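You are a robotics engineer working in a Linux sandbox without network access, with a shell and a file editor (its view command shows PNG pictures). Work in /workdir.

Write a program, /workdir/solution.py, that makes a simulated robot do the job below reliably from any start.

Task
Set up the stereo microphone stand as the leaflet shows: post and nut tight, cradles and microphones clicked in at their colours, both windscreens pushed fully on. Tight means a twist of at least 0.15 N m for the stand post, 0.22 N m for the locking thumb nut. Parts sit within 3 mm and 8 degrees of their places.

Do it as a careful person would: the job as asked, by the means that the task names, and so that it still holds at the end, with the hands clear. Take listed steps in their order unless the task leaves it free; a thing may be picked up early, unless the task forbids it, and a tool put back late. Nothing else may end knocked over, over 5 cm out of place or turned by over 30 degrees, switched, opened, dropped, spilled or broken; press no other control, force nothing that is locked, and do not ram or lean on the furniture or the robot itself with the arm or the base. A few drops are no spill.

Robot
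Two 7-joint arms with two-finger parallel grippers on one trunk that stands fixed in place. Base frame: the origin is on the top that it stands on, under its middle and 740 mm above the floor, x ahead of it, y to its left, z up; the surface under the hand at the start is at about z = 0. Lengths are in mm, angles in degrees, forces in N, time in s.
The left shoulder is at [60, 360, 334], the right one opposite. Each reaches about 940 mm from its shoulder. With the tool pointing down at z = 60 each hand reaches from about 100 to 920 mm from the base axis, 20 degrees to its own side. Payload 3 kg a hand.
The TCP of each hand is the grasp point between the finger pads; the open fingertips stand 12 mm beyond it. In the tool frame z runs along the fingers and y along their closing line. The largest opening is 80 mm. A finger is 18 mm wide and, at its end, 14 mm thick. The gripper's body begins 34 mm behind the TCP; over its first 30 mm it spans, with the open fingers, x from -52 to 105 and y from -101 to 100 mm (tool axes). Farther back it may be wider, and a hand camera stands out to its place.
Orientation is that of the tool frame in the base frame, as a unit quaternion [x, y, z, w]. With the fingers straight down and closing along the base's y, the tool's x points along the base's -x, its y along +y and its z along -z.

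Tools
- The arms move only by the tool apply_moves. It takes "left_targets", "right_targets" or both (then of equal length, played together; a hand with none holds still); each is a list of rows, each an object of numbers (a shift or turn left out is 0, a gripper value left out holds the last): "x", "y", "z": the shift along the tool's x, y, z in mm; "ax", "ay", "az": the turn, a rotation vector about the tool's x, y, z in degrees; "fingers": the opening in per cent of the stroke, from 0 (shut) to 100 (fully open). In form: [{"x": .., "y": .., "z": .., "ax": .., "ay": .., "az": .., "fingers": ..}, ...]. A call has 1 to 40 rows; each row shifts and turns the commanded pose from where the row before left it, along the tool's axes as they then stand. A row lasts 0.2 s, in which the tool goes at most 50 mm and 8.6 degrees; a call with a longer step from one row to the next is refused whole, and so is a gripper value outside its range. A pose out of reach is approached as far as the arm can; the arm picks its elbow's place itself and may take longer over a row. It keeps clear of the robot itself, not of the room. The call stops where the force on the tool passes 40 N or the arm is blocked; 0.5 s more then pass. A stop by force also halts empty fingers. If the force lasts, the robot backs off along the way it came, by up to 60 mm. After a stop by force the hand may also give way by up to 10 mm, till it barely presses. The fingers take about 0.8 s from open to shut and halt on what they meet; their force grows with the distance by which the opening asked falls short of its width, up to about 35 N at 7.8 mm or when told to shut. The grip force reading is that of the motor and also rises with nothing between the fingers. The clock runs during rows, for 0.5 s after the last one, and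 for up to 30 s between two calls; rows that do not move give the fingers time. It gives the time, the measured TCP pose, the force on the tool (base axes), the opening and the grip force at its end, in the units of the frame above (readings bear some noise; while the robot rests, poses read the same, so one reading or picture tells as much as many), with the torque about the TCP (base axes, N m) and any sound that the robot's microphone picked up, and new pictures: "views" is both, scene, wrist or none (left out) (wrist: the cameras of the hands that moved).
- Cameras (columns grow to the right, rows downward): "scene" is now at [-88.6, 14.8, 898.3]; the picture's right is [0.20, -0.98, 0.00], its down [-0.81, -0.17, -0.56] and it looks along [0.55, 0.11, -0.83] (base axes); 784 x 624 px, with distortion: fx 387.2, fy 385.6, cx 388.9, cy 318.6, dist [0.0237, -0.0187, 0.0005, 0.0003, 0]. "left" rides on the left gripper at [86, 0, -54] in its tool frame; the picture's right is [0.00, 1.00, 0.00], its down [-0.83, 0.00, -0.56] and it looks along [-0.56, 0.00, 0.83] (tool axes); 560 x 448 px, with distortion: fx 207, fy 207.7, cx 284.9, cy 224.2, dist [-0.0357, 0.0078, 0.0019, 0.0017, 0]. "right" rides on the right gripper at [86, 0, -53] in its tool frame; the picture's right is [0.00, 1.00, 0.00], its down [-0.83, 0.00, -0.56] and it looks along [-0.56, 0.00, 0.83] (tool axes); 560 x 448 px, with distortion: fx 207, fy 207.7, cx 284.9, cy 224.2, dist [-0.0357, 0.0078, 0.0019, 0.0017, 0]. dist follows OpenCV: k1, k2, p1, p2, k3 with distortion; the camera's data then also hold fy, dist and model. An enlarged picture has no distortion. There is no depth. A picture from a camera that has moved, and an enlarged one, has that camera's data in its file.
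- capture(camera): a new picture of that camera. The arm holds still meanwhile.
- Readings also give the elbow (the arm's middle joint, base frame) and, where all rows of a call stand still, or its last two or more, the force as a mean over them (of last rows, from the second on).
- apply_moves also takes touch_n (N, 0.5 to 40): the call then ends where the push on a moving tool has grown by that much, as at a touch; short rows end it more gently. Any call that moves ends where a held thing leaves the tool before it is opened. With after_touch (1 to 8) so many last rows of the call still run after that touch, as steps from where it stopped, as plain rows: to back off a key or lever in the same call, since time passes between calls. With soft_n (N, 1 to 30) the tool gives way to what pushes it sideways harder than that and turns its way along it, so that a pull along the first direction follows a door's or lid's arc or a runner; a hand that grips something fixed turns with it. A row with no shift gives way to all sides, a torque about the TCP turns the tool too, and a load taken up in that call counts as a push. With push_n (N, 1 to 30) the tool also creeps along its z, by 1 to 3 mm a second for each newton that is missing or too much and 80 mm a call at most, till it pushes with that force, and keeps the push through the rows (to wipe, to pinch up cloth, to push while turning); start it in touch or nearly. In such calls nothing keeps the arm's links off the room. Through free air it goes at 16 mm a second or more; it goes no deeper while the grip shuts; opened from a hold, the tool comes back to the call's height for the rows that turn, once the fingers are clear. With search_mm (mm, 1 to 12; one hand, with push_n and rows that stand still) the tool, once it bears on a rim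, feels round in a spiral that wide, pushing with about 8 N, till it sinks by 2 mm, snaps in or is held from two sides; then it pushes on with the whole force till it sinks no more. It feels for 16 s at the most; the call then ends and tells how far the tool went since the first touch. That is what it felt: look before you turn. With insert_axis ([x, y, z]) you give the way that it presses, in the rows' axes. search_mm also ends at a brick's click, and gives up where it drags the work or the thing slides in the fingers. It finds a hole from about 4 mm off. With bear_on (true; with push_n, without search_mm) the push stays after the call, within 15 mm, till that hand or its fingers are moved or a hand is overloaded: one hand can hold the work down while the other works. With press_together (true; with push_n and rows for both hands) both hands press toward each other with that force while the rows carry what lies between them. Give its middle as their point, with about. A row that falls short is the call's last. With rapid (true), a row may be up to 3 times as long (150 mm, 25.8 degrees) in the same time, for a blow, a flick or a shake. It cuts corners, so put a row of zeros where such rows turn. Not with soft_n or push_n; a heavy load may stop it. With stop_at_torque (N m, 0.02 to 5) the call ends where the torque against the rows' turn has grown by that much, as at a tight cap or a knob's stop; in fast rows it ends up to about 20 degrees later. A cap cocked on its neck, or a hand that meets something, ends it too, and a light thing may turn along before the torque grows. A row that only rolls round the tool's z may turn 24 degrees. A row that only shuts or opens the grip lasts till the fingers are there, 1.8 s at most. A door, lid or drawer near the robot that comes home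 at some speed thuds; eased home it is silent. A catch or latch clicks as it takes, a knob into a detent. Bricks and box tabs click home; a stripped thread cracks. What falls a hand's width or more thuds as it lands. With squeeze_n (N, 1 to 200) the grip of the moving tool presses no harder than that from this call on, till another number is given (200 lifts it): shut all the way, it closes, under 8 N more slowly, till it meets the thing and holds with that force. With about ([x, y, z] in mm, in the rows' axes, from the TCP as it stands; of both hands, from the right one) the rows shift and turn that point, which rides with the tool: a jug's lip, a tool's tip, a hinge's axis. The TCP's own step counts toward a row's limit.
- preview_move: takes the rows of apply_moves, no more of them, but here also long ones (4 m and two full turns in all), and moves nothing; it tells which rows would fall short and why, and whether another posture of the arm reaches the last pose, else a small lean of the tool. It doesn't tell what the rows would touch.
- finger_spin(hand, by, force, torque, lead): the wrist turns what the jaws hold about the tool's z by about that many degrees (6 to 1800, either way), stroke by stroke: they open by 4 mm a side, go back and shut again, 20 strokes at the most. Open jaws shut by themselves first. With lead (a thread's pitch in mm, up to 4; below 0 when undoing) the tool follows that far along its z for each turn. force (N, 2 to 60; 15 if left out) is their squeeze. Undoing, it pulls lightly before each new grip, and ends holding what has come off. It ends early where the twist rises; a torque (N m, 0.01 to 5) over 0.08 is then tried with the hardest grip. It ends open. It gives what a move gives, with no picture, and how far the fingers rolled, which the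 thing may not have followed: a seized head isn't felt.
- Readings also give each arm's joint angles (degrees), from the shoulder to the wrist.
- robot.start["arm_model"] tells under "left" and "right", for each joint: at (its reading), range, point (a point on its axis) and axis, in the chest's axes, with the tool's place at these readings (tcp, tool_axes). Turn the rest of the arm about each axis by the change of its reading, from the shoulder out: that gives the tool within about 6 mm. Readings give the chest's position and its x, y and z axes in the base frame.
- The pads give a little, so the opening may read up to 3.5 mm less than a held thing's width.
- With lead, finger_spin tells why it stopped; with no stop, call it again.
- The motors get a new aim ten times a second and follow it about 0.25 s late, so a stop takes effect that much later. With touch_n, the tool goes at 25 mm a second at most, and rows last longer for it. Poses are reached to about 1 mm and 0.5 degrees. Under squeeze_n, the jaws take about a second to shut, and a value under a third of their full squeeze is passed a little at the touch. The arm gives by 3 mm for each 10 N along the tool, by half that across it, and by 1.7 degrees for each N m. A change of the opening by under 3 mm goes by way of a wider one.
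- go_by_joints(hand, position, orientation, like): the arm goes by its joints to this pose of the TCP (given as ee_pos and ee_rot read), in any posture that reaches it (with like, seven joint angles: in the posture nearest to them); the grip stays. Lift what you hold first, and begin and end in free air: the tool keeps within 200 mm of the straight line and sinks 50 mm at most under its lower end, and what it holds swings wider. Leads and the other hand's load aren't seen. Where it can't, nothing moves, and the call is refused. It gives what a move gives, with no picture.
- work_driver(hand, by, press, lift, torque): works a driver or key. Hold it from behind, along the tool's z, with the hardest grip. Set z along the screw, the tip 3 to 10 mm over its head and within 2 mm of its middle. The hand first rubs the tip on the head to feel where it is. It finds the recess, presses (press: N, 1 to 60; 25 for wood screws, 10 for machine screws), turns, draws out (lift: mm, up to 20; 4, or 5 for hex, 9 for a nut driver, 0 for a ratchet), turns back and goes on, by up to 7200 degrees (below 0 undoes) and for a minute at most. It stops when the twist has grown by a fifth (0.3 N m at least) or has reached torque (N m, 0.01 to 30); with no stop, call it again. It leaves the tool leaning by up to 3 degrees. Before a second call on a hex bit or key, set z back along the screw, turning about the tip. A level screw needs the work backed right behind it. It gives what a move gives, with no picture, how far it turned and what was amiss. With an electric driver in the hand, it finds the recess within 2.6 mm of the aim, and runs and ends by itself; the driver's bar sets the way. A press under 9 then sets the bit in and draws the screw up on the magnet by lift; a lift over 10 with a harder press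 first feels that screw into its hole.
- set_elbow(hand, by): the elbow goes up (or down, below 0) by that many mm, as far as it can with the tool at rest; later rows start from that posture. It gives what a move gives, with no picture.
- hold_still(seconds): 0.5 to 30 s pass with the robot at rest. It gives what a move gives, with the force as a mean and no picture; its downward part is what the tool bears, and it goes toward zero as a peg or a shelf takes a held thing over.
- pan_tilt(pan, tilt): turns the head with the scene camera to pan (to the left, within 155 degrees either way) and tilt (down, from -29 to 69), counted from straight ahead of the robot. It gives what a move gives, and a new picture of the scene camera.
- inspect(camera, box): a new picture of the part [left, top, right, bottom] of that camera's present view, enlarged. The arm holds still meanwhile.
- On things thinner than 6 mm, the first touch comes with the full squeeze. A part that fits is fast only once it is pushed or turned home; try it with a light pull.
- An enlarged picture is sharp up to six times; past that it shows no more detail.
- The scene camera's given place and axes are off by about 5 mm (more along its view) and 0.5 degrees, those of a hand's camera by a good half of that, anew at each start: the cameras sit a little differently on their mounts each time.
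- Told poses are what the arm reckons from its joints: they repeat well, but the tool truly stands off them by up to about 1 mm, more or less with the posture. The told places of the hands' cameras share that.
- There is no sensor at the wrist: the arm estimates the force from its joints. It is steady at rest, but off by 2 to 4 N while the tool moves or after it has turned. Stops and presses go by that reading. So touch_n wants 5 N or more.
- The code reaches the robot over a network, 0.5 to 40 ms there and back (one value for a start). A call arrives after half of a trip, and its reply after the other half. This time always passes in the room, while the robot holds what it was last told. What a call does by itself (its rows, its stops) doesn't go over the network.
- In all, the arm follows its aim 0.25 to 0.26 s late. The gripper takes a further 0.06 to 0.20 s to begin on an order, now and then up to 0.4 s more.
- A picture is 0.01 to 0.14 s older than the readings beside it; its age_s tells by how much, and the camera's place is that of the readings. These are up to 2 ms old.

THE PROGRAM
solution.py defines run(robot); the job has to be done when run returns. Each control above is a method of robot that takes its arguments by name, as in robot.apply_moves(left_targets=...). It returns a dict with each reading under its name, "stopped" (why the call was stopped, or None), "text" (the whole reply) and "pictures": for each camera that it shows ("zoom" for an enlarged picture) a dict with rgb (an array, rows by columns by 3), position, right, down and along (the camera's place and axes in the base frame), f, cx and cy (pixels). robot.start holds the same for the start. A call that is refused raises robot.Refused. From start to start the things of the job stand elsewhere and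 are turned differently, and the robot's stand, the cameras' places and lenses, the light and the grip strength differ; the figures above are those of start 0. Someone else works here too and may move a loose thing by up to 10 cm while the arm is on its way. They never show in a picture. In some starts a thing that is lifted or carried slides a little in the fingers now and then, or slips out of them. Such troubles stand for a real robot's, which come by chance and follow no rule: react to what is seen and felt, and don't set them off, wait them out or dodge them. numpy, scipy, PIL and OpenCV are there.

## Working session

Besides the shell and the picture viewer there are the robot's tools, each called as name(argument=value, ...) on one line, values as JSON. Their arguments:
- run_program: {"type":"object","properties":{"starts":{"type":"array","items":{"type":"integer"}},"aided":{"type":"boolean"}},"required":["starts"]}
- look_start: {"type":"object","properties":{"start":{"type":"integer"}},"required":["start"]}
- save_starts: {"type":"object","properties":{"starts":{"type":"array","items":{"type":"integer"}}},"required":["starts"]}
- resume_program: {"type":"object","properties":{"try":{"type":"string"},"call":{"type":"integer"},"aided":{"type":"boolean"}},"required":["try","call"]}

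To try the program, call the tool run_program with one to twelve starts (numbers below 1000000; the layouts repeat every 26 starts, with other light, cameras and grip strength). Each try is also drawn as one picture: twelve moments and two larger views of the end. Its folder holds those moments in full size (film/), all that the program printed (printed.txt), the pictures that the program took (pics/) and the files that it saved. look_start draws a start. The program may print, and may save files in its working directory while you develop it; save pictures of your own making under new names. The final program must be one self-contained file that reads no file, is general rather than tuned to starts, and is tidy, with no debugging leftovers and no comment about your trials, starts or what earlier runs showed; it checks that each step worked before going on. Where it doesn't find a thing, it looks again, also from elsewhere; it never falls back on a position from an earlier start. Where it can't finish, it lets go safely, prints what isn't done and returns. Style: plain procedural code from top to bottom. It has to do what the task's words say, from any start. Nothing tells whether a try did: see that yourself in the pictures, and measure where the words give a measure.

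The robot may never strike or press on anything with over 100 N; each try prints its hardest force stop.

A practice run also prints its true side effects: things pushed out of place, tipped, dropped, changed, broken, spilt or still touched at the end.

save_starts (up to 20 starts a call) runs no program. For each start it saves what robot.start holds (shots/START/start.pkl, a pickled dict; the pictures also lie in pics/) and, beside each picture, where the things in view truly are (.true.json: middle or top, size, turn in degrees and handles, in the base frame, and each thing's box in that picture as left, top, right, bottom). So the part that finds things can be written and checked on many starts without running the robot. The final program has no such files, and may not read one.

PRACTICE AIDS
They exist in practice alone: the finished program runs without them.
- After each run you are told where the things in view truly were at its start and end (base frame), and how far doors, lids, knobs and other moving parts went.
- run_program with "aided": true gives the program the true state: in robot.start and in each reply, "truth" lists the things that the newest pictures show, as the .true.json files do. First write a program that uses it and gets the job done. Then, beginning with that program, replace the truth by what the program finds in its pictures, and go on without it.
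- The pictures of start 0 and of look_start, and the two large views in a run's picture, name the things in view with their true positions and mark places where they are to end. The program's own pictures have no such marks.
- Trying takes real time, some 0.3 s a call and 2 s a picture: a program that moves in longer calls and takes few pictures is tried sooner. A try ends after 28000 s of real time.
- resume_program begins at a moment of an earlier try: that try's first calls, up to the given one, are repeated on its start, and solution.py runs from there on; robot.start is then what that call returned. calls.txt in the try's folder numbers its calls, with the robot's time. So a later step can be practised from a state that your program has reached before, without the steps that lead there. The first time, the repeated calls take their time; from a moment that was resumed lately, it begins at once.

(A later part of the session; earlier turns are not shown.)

View /workdir/start0/pics/000_scene.png

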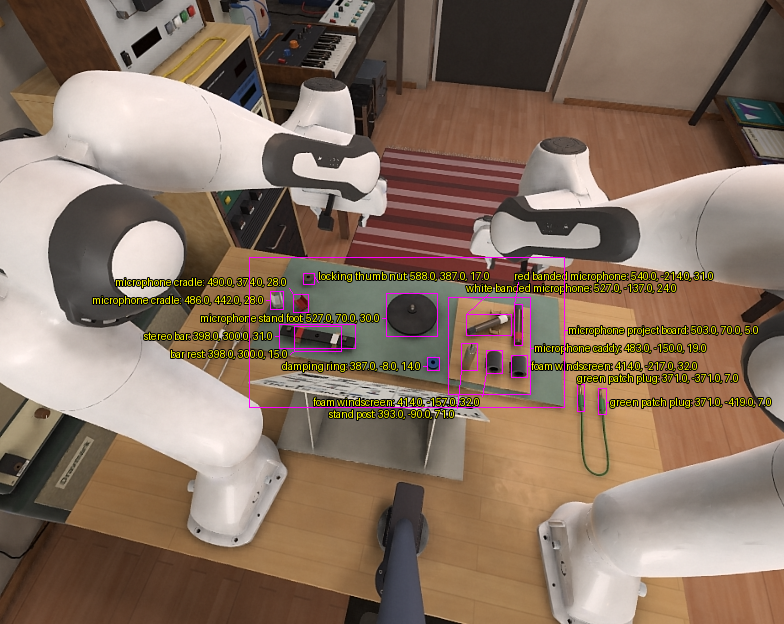

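```bash
cd /workdir; awk '$1>=612 && $1<=646 || $1>=672 && $1<=706' runs/026_start0/trace.txt | cut -c1-175; cat dev/tyaw.py dev/ik.py; cat dev/off.py
```

```text
612 1021.1 apply_ r [567.5  33.9 242.2] yaw 84.3 lean 0.7 F [1.1 1.  0.5] w 34.8 34.9 j [ 22.  23.  18. 102.  -8.  57. -41.] e [ 231. -265.  596.]
615 1022.9 apply_ r [593.  -36.2 235.2] yaw 85.4 lean 0.8 F [0.6 1.7 0.8] w 34.8 34.8 j [ 16.  20.  17. 108.  -6.  54. -50.] e [ 227. -288.  605.]
616 1024.0 apply_ r [592.2 -35.1 185.6] yaw 85.4 lean 0.3 F [1.5 1.9 0.7] w 34.8 35.3 j [ 16.  24.  16. 110.  -8.  48. -49.] e [ 245. -282.  592.]
617 1028.5 apply_ l [605.2 139.6 277.4] yaw -94.9 lean 50.3 F [-1.   2.6  0. ] w 0.0 25.5 j [  32.   12.  -24.  119.   64.   66. -123.] e [195. 314. 628.]
618 1030.6 apply_ l [601.1  73.3 215.7] yaw -94.8 lean 50.2 F [ 0.1  0.7 -0.2] w 0.0 25.6 j [  34.   20.  -18.  117.   72.   59. -126.] e [223. 280. 605.]
619 1031.7 apply_ l [600.1  72.2 205.6] yaw -94.8 lean 49.7 F [-0.9  1.5  1.6] w 0.0 25.6 j [  34.   20.  -18.  118.   72.   58. -127.] e [226. 277. 603.]
620 1032.8 apply_ l [600.1  72.2 205.6] yaw -94.8 lean 49.7 F [-1.6  2.   1.8] w 0.0 25.7 j [  34.   20.  -18.  118.   72.   58. -127.] e [226. 277. 603.]
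621 1034.2 apply_ l [600.3  72.4 204.1] yaw -94.8 lean 49.7 F [-1.   2.2  1.7] w 0.0 25.7 j [  34.   20.  -18.  118.   72.   58. -127.] e [226. 276. 602.]
622 1035.5 apply_ l [600.4  72.4 204. ] yaw -94.8 lean 49.7 F [-1.   1.9  3.2] w 0.0 25.9 j [  34.   21.  -18.  118.   73.   58. -127.] e [226. 276. 602.]
623 1036.8 apply_ l [600.4  72.5 204. ] yaw -94.8 lean 49.7 F [-0.9  1.9  3.3] w 0.0 25.9 j [  34.   21.  -18.  118.   73.   58. -127.] e [226. 276. 602.]
624 1038.2 apply_ l [600.5  72.5 203.9] yaw -94.7 lean 49.9 F [-1.3  1.5  6. ] w 0.0 25.6 j [  34.   21.  -18.  118.   73.   58. -127.] e [227. 276. 602.]
625 1039.5 apply_ l [600.5  72.5 203.9] yaw -94.7 lean 49.9 F [-1.2  1.5  5.7] w 0.0 25.2 j [  34.   21.  -18.  118.   73.   58. -127.] e [227. 276. 602.]
626 1040.8 apply_ l [600.6  72.4 203.8] yaw -94.7 lean 49.9 F [-2.2  1.5  7.4] w 0.0 25.7 j [  34.   21.  -18.  118.   73.   58. -127.] e [227. 276. 602.]
627 1042.2 apply_ l [600.7  72.4 203.8] yaw -94.7 lean 50.0 F [-2.6  2.5 10.4] w 0.0 25.7 j [  34.   21.  -18.  118.   73.   58. -127.] e [227. 276. 602.]
629 1043.4 apply_ r [593.6 -26.4 185.3] yaw 85.4 lean 0.8 F [1.5 2.2 0.7] w 34.8 34.9 j [ 17.  24.  16. 109.  -8.  48. -48.] e [ 248. -280.  589.]
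630 1051.0 apply_ r [596.6   5.3 185.5] yaw 85.4 lean 0.8 F [-1.2  1.3 -0.3] w 34.8 34.9 j [ 19.  28.  17. 104.  -9.  50. -46.] e [ 257. -267.  578.]
631 1052.3 apply_ r [596.3   6.  185.9] yaw 85.4 lean 0.7 F [-0.9 -0.2 -2.2] w 34.8 34.9 j [ 19.  28.  16. 104.  -9.  50. -46.] e [ 257. -266.  577.]
632 1053.7 apply_ r [596.3   6.8 185.7] yaw 85.4 lean 0.7 F [-0.1  1.8 -0.5] w 34.8 35.3 j [ 19.  28.  17. 104.  -9.  50. -45.] e [ 257. -266.  577.]
633 1055.0 apply_ r [596.3   6.7 185.7] yaw 85.4 lean 0.7 F [-0.1  1.7 -0.5] w 34.8 35.0 j [ 19.  28.  17. 104.  -9.  50. -45.] e [ 257. -266.  577.]
634 1056.3 apply_ r [596.4   7.3 185.7] yaw 85.4 lean 0.7 F [ 0.2 -0.1 -0.3] w 34.8 34.4 j [ 19.  28.  17. 104.  -9.  50. -45.] e [ 257. -266.  577.]
635 1057.6 apply_ r [596.3   7.5 185.8] yaw 85.4 lean 0.7 F [ 0.2  0.  -0.3] w 34.8 34.8 j [ 19.  28.  17. 104.  -9.  50. -45.] e [ 257. -266.  577.]
636 1059.0 apply_ r [596.4   7.7 185.8] yaw 85.4 lean 0.7 F [-0.1 -1.1 -0.3] w 34.8 34.9 j [ 19.  28.  17. 104.  -9.  50. -45.] e [ 257. -266.  577.]
637 1060.3 apply_ r [597.    8.3 185.8] yaw 85.2 lean 0.7 F [ 0.1 -2.9  0.3] w 34.8 35.0 j [ 19.  28.  16. 103.  -9.  50. -45.] e [ 258. -265.  576.]
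638 1061.6 apply_ r [596.5   9.8 186.1] yaw 85.2 lean 0.7 F [-0.2  0.9 -0.5] w 46.8 0.1 j [ 20.  28.  17. 103.  -9.  50. -45.] e [ 258. -265.  576.]
639 1062.6 apply_ r [595.   -6.  185.9] yaw 85.2 lean 0.7 F [0.1 1.  0.5] w 46.8 0.2 j [ 18.  26.  16. 106.  -9.  49. -46.] e [ 253. -272.  582.]
640 1064.1 apply_ r [595.7  -7.1 235.9] yaw 85.8 lean 0.8 F [-0.1  0.9 -0.7] w 46.8 0.1 j [ 17.  22.  18. 104.  -7.  55. -48.] e [ 237. -279.  596.]
641 1065.0 apply_ l [599.5  72.  214.6] yaw -94.6 lean 49.8 F [-0.3  0.8 -2.2] w 0.0 25.9 j [  34.   19.  -18.  118.   72.   58. -126.] e [221. 280. 606.]
642 1067.9 apply_ l [606.1 140.5 275.8] yaw -94.7 lean 49.8 F [ 0.5  0.5 -0.8] w 0.0 25.5 j [  30.   12.  -22.  119.   63.   65. -122.] e [197. 316. 627.]
643 1072.3 apply_ l [449.5 439.4 329.6] yaw 11.5 lean 0.2 F [ 0.4 -2.9 -0.9] w 0.0 26.1 j [ -8. -26.  -3. 146.  -2.  61.   1.] e [ -5. 355. 654.]
644 1073.4 apply_ r [598.5  35.7 235.8] yaw 85.7 lean 0.2 F [1.4 0.9 0.6] w 79.8 0.0 j [ 21.  27.  18.  97.  -9.  58. -44.] e [ 251. -260.  580.]
645 1074.5 apply_ r [622.4  33.8 235.7] yaw 85.5 lean 0.2 F [1.2 1.5 0.5] w 79.8 0.0 j [ 21.  30.  17.  92. -10.  60. -45.] e [ 264. -256.  567.]
673 1104.6 apply_ r [445.  -26.9 235. ] yaw 86.2 lean 0.4 F [-0.3  1.5  0.4] w 34.8 35.3 j [ 18.   1.  22. 133.  -0.  46. -45.] e [ 126. -305.  649.]
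674 1105.8 apply_ r [445.1 -26.3 184.5] yaw 86.7 lean 0.6 F [ 1.1  0.1 -0.8] w 34.8 34.7 j [ 19.   7.  22. 135.  -4.  38. -43.] e [ 157. -295.  639.]
675 1110.3 apply_ l [456.1 150.4 275.3] yaw -93.8 lean 50.0 F [0.4 3.3 0.2] w 0.0 25.6 j [  78.  -29.  -63.  151.   39.   38. -108.] e [107. 494. 628.]
676 1111.7 apply_ l [450.5  81.6 213.7] yaw -93.8 lean 50.0 F [-1.2  2.4  1.5] w 0.0 26.0 j [ 110.  -24.  -84.  148.   57.   27. -121.] e [179. 444. 626.]
677 1112.8 apply_ l [450.8  81.6 204.6] yaw -93.8 lean 50.0 F [0.4 3.1 1.3] w 0.0 25.8 j [ 114.  -25.  -87.  148.   58.   26. -122.] e [187. 444. 623.]
678 1114.0 apply_ l [450.8  81.7 204.6] yaw -93.8 lean 49.9 F [0.6 2.8 0.6] w 0.0 25.7 j [ 114.  -25.  -87.  148.   58.   26. -122.] e [187. 444. 623.]
679 1115.3 apply_ l [451.1  81.7 204. ] yaw -93.8 lean 50.0 F [0.5 2.  2.6] w 0.0 25.8 j [ 114.  -25.  -87.  148.   58.   26. -122.] e [187. 444. 623.]
680 1116.6 apply_ l [451.1  81.7 203.9] yaw -93.8 lean 50.0 F [0.  1.7 4.9] w 0.0 25.5 j [ 114.  -25.  -87.  148.   58.   26. -122.] e [187. 444. 623.]
681 1118.0 apply_ l [451.1  81.7 203.8] yaw -93.8 lean 50.1 F [-0.6  1.8  9.5] w 0.0 25.5 j [ 114.  -25.  -87.  148.   58.   26. -122.] e [188. 445. 623.]
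683 1119.3 apply_ r [444.7 -17.  184.7] yaw 86.7 lean 0.5 F [ 0.5  1.6 -0.2] w 34.8 35.2 j [ 19.   8.  22. 134.  -4.  39. -42.] e [ 161. -292.  637.]
684 1120.2 apply_ r [446.1 -16.8 184.8] yaw 86.7 lean 0.5 F [ 0.5  2.5 -1.1] w 34.8 35.1 j [ 19.   8.  22. 134.  -4.  39. -42.] e [ 161. -292.  637.]
685 1121.1 apply_ r [446.1 -16.9 184.8] yaw 86.2 lean 1.0 F [ 0.7  2.1 -1.1] w 34.8 34.9 j [ 19.   8.  22. 134.  -4.  38. -42.] e [ 161. -292.  637.]
686 1122.0 apply_ r [445.  -17.  184.7] yaw 86.2 lean 1.0 F [ 0.3  1.9 -0.4] w 34.8 34.8 j [ 19.   8.  22. 134.  -4.  38. -42.] e [ 160. -292.  637.]
687 1123.0 apply_ r [445.1 -16.9 184.7] yaw 86.2 lean 0.6 F [-0.1  1.7 -0.2] w 34.8 34.8 j [ 19.   8.  22. 134.  -4.  39. -42.] e [ 161. -292.  637.]
688 1130.5 apply_ r [444.4  12.6 183.9] yaw 86.7 lean 0.3 F [-10.1  -8.1   2.8] w 34.8 34.5 j [ 21.  11.  23. 130.  -6.  40. -38.] e [ 174. -281.  630.]
689 1131.8 apply_ r [444.5  13.2 184. ] yaw 86.5 lean 0.4 F [-7.5 -6.4  1.7] w 34.8 34.9 j [ 21.  11.  23. 130.  -6.  40. -38.] e [ 174. -281.  630.]
690 1133.2 apply_ r [444.5  13.7 184.1] yaw 86.4 lean 0.4 F [-7.2 -6.1  1.5] w 34.8 35.5 j [ 21.  11.  23. 129.  -6.  41. -38.] e [ 174. -281.  630.]
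691 1134.5 apply_ r [444.7  14.2 184.1] yaw 86.4 lean 0.4 F [-7.  -6.3  1.9] w 34.8 35.3 j [ 21.  11.  23. 129.  -6.  41. -38.] e [ 175. -281.  629.]
692 1135.8 apply_ r [444.9  15.  184.1] yaw 86.3 lean 0.3 F [-7.  -7.4  2.7] w 34.8 35.0 j [ 22.  11.  23. 129.  -6.  41. -38.] e [ 175. -280.  629.]
693 1137.2 apply_ r [445.   15.5 184.1] yaw 86.2 lean 0.3 F [-6.2 -6.1  2.3] w 34.8 35.0 j [ 22.  11.  23. 129.  -6.  41. -38.] e [ 175. -280.  629.]
694 1138.5 apply_ r [445.1  16.3 184.1] yaw 86.2 lean 0.3 F [-7.2 -7.7  2. ] w 34.8 35.5 j [ 22.  11.  23. 129.  -6.  41. -37.] e [ 176. -280.  629.]
695 1139.8 apply_ r [445.2  16.7 184.1] yaw 86.1 lean 0.3 F [-6.6 -6.6  1.9] w 34.8 35.4 j [ 22.  12.  23. 129.  -6.  41. -37.] e [ 176. -280.  629.]
696 1141.2 apply_ r [445.3  17.1 184. ] yaw 86.1 lean 0.3 F [-7.8 -8.5  2.7] w 34.8 34.6 j [ 22.  12.  23. 129.  -6.  41. -37.] e [ 176. -279.  628.]
697 1142.5 apply_ r [445.4  17.5 184. ] yaw 86.1 lean 0.3 F [-7.  -7.7  2.1] w 34.8 34.9 j [ 22.  12.  23. 129.  -6.  41. -37.] e [ 177. -279.  628.]
698 1143.8 apply_ r [445.5  17.9 184.1] yaw 86.0 lean 0.3 F [-5.7 -7.9  2.7] w 34.8 35.1 j [ 22.  12.  23. 129.  -7.  41. -37.] e [ 177. -279.  628.]
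699 1145.2 apply_ r [448.1  20.3 184.5] yaw 86.4 lean 0.6 F [ 0.8  1.9 -1.3] w 46.8 0.0 j [ 22.  12.  23. 128.  -7.  40. -37.] e [ 178. -279.  628.]
700 1146.1 apply_ r [447.2   2.5 184.6] yaw 86.4 lean 0.6 F [-0.2  1.2 -0.8] w 46.8 0.0 j [ 20.  10.  22. 131.  -6.  39. -39.] e [ 170. -285.  632.]
701 1147.6 apply_ r [446.4   2.5 234.3] yaw 86.5 lean 0.5 F [-0.2  1.9 -0.2] w 46.8 0.0 j [ 20.   4.  23. 129.  -2.  47. -42.] e [ 143. -295.  643.]
702 1148.6 apply_ l [451.   81.8 213.7] yaw -93.8 lean 50.0 F [-0.3  1.1 -0.7] w 0.0 25.6 j [ 110.  -23.  -84.  148.   58.   28. -121.] e [177. 441. 628.]
703 1150.7 apply_ l [454.9 150.8 274.9] yaw -93.7 lean 49.9 F [ 0.7  1.1 -1.6] w 0.0 25.2 j [  77.  -29.  -62.  151.   40.   38. -108.] e [105. 492. 630.]
704 1155.0 apply_ l [448.8 439.9 329.4] yaw 11.8 lean 0.1 F [ 0.5 -3.  -1.6] w 0.0 25.5 j [-10. -26.  -2. 146.  -1.  60.   1.] e [ -5. 351. 654.]
705 1156.2 apply_ r [448.8  45.6 234. ] yaw 86.4 lean 0.3 F [ 0.3  0.1 -0.3] w 79.8 0.1 j [ 22.  10.  24. 122.  -5.  49. -36.] e [ 166. -279.  632.]
706 1157.5 apply_ r [473.9  44.1 234.2] yaw 86.4 lean 0.3 F [ 1.7  1.4 -0.3] w 79.8 0.0 j [ 22.  13.  23. 118.  -6.  50. -38.] e [ 181. -277.  626.]
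__name__='x'; exec(open('dev/ik.py').read())
job=new_job(SimpleNamespace(start=st)); q0=np.array([-10,-26,-1,146,0,61,0.])
def nearest(h,T,like):
    q=np.array(like,float); q=follow(h,q,way(fk(h,q)[0],T,5))[-1]
    for _ in range(200):
        J=fk(h,q)[1]; N=np.eye(7)-np.linalg.pinv(J)@J; q=follow(h,q+0.1*N@(like-q),[T])[-1]
    return q
for x,y in product((370,411,470,560,646),(-60,120)):
    F=np.array([x,y,179.5]); o=[]
    yaw=np.clip((norm(from_shoulder(job,'left',F))-720)/8,-30,0); B=frame(F)@turn('z',yaw)
    for s in (75,-75):
        T=downward(carry(B,(s,3,10)),yaw-90)@turn('y',-50)@frame((-9,0,-12)); Wt=raised(T@frame((0,0,-90)),30)
        q=nearest('left',Wt,np.array([10,0,10,130,80,60,-140.]))
        Q=follow('left',q,way(Wt,T,8)); low=min(carry(fk('left',q0+t*(q-q0))[0],[(0,0,12),(108,0,-50),(0,100,-34),(0,-100,-34)])[:,2].min() for t in np.linspace(0,1,20))
        o.append(f"Lj1 {Q[:,0].min():.0f}..{Q[:,0].max():.0f} {Q[-1].round().astype(int).tolist()} low {low:.0f}")
    print(x,y,round(yaw),*o)
exec(open('dev/off.py').read())
st=pickle.load(open('shots/0/start.pkl','rb'))
def fk(h,q):
    m=st['arm_model'][h]; T=frame((0,0,334)); J=[]
    for a,a0,p,ax in zip(q,m['at'],m['point'],m['axis']):
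        J.append((carry(T,p),T[:3,:3]@ax)); T=T@frame(p)@twist(np.r_[0,0,0,np.array(ax)*(a-a0)])@frame(-np.array(p))
    X=T@frame(m['tcp'],Rot.from_matrix(np.array(m['tool_axes']).T).as_matrix())
    return X,np.array([np.r_[np.cross(ax,X[:3,3]-p)*np.pi/180,ax] for p,ax in J]).T,J
def follow(h,q,frames,W=np.ones(7)):
    q=np.array(q,float); out=[]
    for F in frames:
        for _ in range(3):
            X,J,_=fk(h,q); e=np.r_[(F-X)[:3,3],untwist(F@inv(X))[3:]]
            q+=W*(np.linalg.pinv(J*W)@e)
        out.append(q.copy())
    return np.array(out)
if __name__=='__main__':
    q0=[-8,-26,-3,146,-2,61,1]; A=fk('left',q0)[0]; print(A[:3,3])
    for p,yaw,true in (((456,150,275),-93.8,[78,-29,-63,151,39,38,-108]),((605,139.6,277),-95,[32,12,-24,119,64,66,-123])):
        B=downward(p,yaw)@turn('y',-50)
        print(follow('left',q0,way(A,B,5,yaw-11.5))[-1].round(),true)
    print(follow('left',q0,way(A,downward((547,66,190),-31),5,-42.5))[-1].round(),[19,14,13,122,-4,43,3])
import glob,pickle,json,time
for f in sorted(glob.glob('/workdir/src/*.py')): exec(compile(open(f).read(),f,'exec'))
np.set_printoptions(suppress=True,linewidth=200,precision=2)
def mkview(p):
    if isinstance(p,str):
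        q=json.load(open(p+'.json')); q['rgb']=cv2.imread(p+'.png')[:,:,::-1].copy(); p=q
        if 'dist' in p: p['dist']=np.array(p['dist'])
    return told_view(p)
def draw(v,shape,T,C=None,im=None,col=(0,255,0),k=1):
    C=v['C'] if C is None else C
    if im is None: im=cv2.resize(v['rgb'][:,:,::-1].copy(),None,fx=k,fy=k,interpolation=cv2.INTER_CUBIC)
    P,D=edges_seen(v,shape,T,C)
    for q in project(v,carry(T,P),C): cv2.circle(im,tuple(np.round(((q+.5)*k-.5)*16).astype(int)),12,col,-1,cv2.LINE_AA,4)
    return im
def sheet(ims,cols,name='m0.png',sc=1):
    ims=[cv2.resize(i,None,fx=sc,fy=sc,interpolation=cv2.INTER_AREA) for i in ims]
    H=max(x.shape[0] for x in ims);W=max(x.shape[1] for x in ims)
    a=[np.pad(x,((0,H-x.shape[0]),(0,W-x.shape[1]),(0,0))) for x in ims]
    while len(a)%cols: a.append(a[0]*0)
    cv2.imwrite('/workdir/'+name,np.vstack([np.hstack(a[i:i+cols]) for i in range(0,len(a),cols)]))
def load_close(f):
    vs,n,T,axes,reach,give=pickle.load(open(f,'rb'))
    for v in vs: v['screens']=[(SHAPES[s] if isinstance(s,str) else s,b) for s,b in v['screens']]
    return vs,SHAPES[n],T,axes,reach,give
```

```bash
cd /workdir; grep -n "finger_spin\|TRUE" runs/023_start0/log.txt | cut -c1-420 | head -24; grep -B1 -A1 "finger" runs/023_start0/trace.txt | cut -c1-170; grep "=====" runs/023_start0/log.txt
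```

```text
40:[59 194s]   ! finger_spin ['fingers rolled: 900.0', 'strokes: 7']
41:[60 219s]   ! finger_spin ['fingers rolled: 158.0', 'strokes: 4', 'stopped: the twist at the wrist rose to the torque asked for']
42:[61 232s]   ! finger_spin ['fingers rolled: 17.0', 'strokes: 2', 'stopped: the twist at the wrist rose to the torque asked for']
76:[176 410s]   ! finger_spin ['fingers rolled: 900.0', 'strokes: 6']
77:[177 460s]   ! finger_spin ['fingers rolled: 541.0', 'strokes: 5', 'stopped: the twist at the wrist rose to the torque asked for']
78:[178 467s]   ! finger_spin ['fingers rolled: 40.0', 'strokes: 1']
79:[179 481s]   ! finger_spin ['fingers rolled: 18.0', 'strokes: 2', 'stopped: the twist at the wrist rose to the torque asked for']
58 134.3 apply_ r [526.9  69.8 129.5] yaw 45.0 lean 0.8 F [-0.1  3.8 -0.3] w 22.6 34.9 j [ 20.  32.  24. 108. -20.  43.  10.] e [ 267. -249.  561.]
59 193.9 finger r [526.8  69.7 125.3] yaw 44.4 lean 1.0 F [ 0.3  0.7 -0.8] w 35.8 0.0 j [ 36.  30.   8. 108.  -7.  41.   3.] e [ 241. -217.  565.]
60 218.7 finger r [526.3  69.5 124.8] yaw 101.4 lean 1.0 F [ 0.3  0.3 -0.4] w 36.6 0.0 j [ 27.  32.  17. 108. -15.  42. -49.] e [ 256. -233.  562.]
61 231.6 finger r [526.6  69.9 124.5] yaw 80.3 lean 0.8 F [-0.2  0.6 -1.6] w 35.5 0.0 j [ 30.  31.  14. 108. -11.  43. -30.] e [ 252. -227.  562.]
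62 232.5 apply_ r [526.9  69.9 154.6] yaw 80.3 lean 0.8 F [-1.6  0.9 -1.5] w 35.5 0.0 j [ 29.  28.  14. 107. -10.  46. -31.] e [ 242. -234.  574.]
--
175 355.2 apply_ l [525.8  69.6 167.5] yaw -29.9 lean 0.7 F [-0.3  2.2  5.2] w 30.5 35.0 j [ 15.  14.  17. 128.  -7.  38.   7.] e [202. 296. 621.]
176 410.1 finger l [525.3  70.  163.4] yaw 149.4 lean 1.0 F [ 1.   0.5 -0.9] w 47.7 0.1 j [ -12.   19.   44.  128.  -20.   39. -165.] e [229. 337. 613.]
177 460.3 finger l [525.1  69.5 161.6] yaw -179.1 lean 0.7 F [2.1 1.9 0. ] w 47.9 0.1 j [  -7.   18.   39.  128.  -18.   39. -135.] e [225. 329. 614.]
178 467.2 finger l [525.6  69.5 161.5] yaw 141.1 lean 0.7 F [1.1 0.8 0. ] w 47.5 0.0 j [ -14.   20.   46.  127.  -22.   40. -171.] e [234. 342. 610.]
179 481.0 finger l [525.5  69.8 161.4] yaw 121.2 lean 0.7 F [-0.4  1.   1.1] w 48.7 0.1 j [ -18.   22.   49.  127.  -25.   40. -189.] e [239. 351. 607.]
180 482.0 apply_ l [525.1  70.  191.5] yaw 121.2 lean 0.8 F [-0.8  0.3  0.3] w 48.7 0.1 j [ -21.   18.   53.  127.  -21.   43. -193.] e [219. 349. 619.]
[33 80s] ===== post real 115
[67 236s] ===== ring real 367
[105 281s] ===== bar real 445
[143 323s] ===== nut real 520
[184 485s] ===== red cradle real 831
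[247 566s] ===== white cradle real 958
[281 604s] ===== red microphone real 1035
[296 629s] ===== white microphone real 1070
[365 712s] ===== red microphone real 1207
[383 739s] ===== white microphone real 1242
[448 820s] ===== red microphone real 1364
[462 843s] ===== white microphone real 1395
[531 923s] ===== red microphone real 1505
[545 946s] ===== white microphone real 1535
[609 1021s] ===== red microphone real 1653
[677 1114s] ===== white microphone real 1817
[742 1194s] ===== red microphone real 1944
[767 1226s] ===== white microphone real 2015
```

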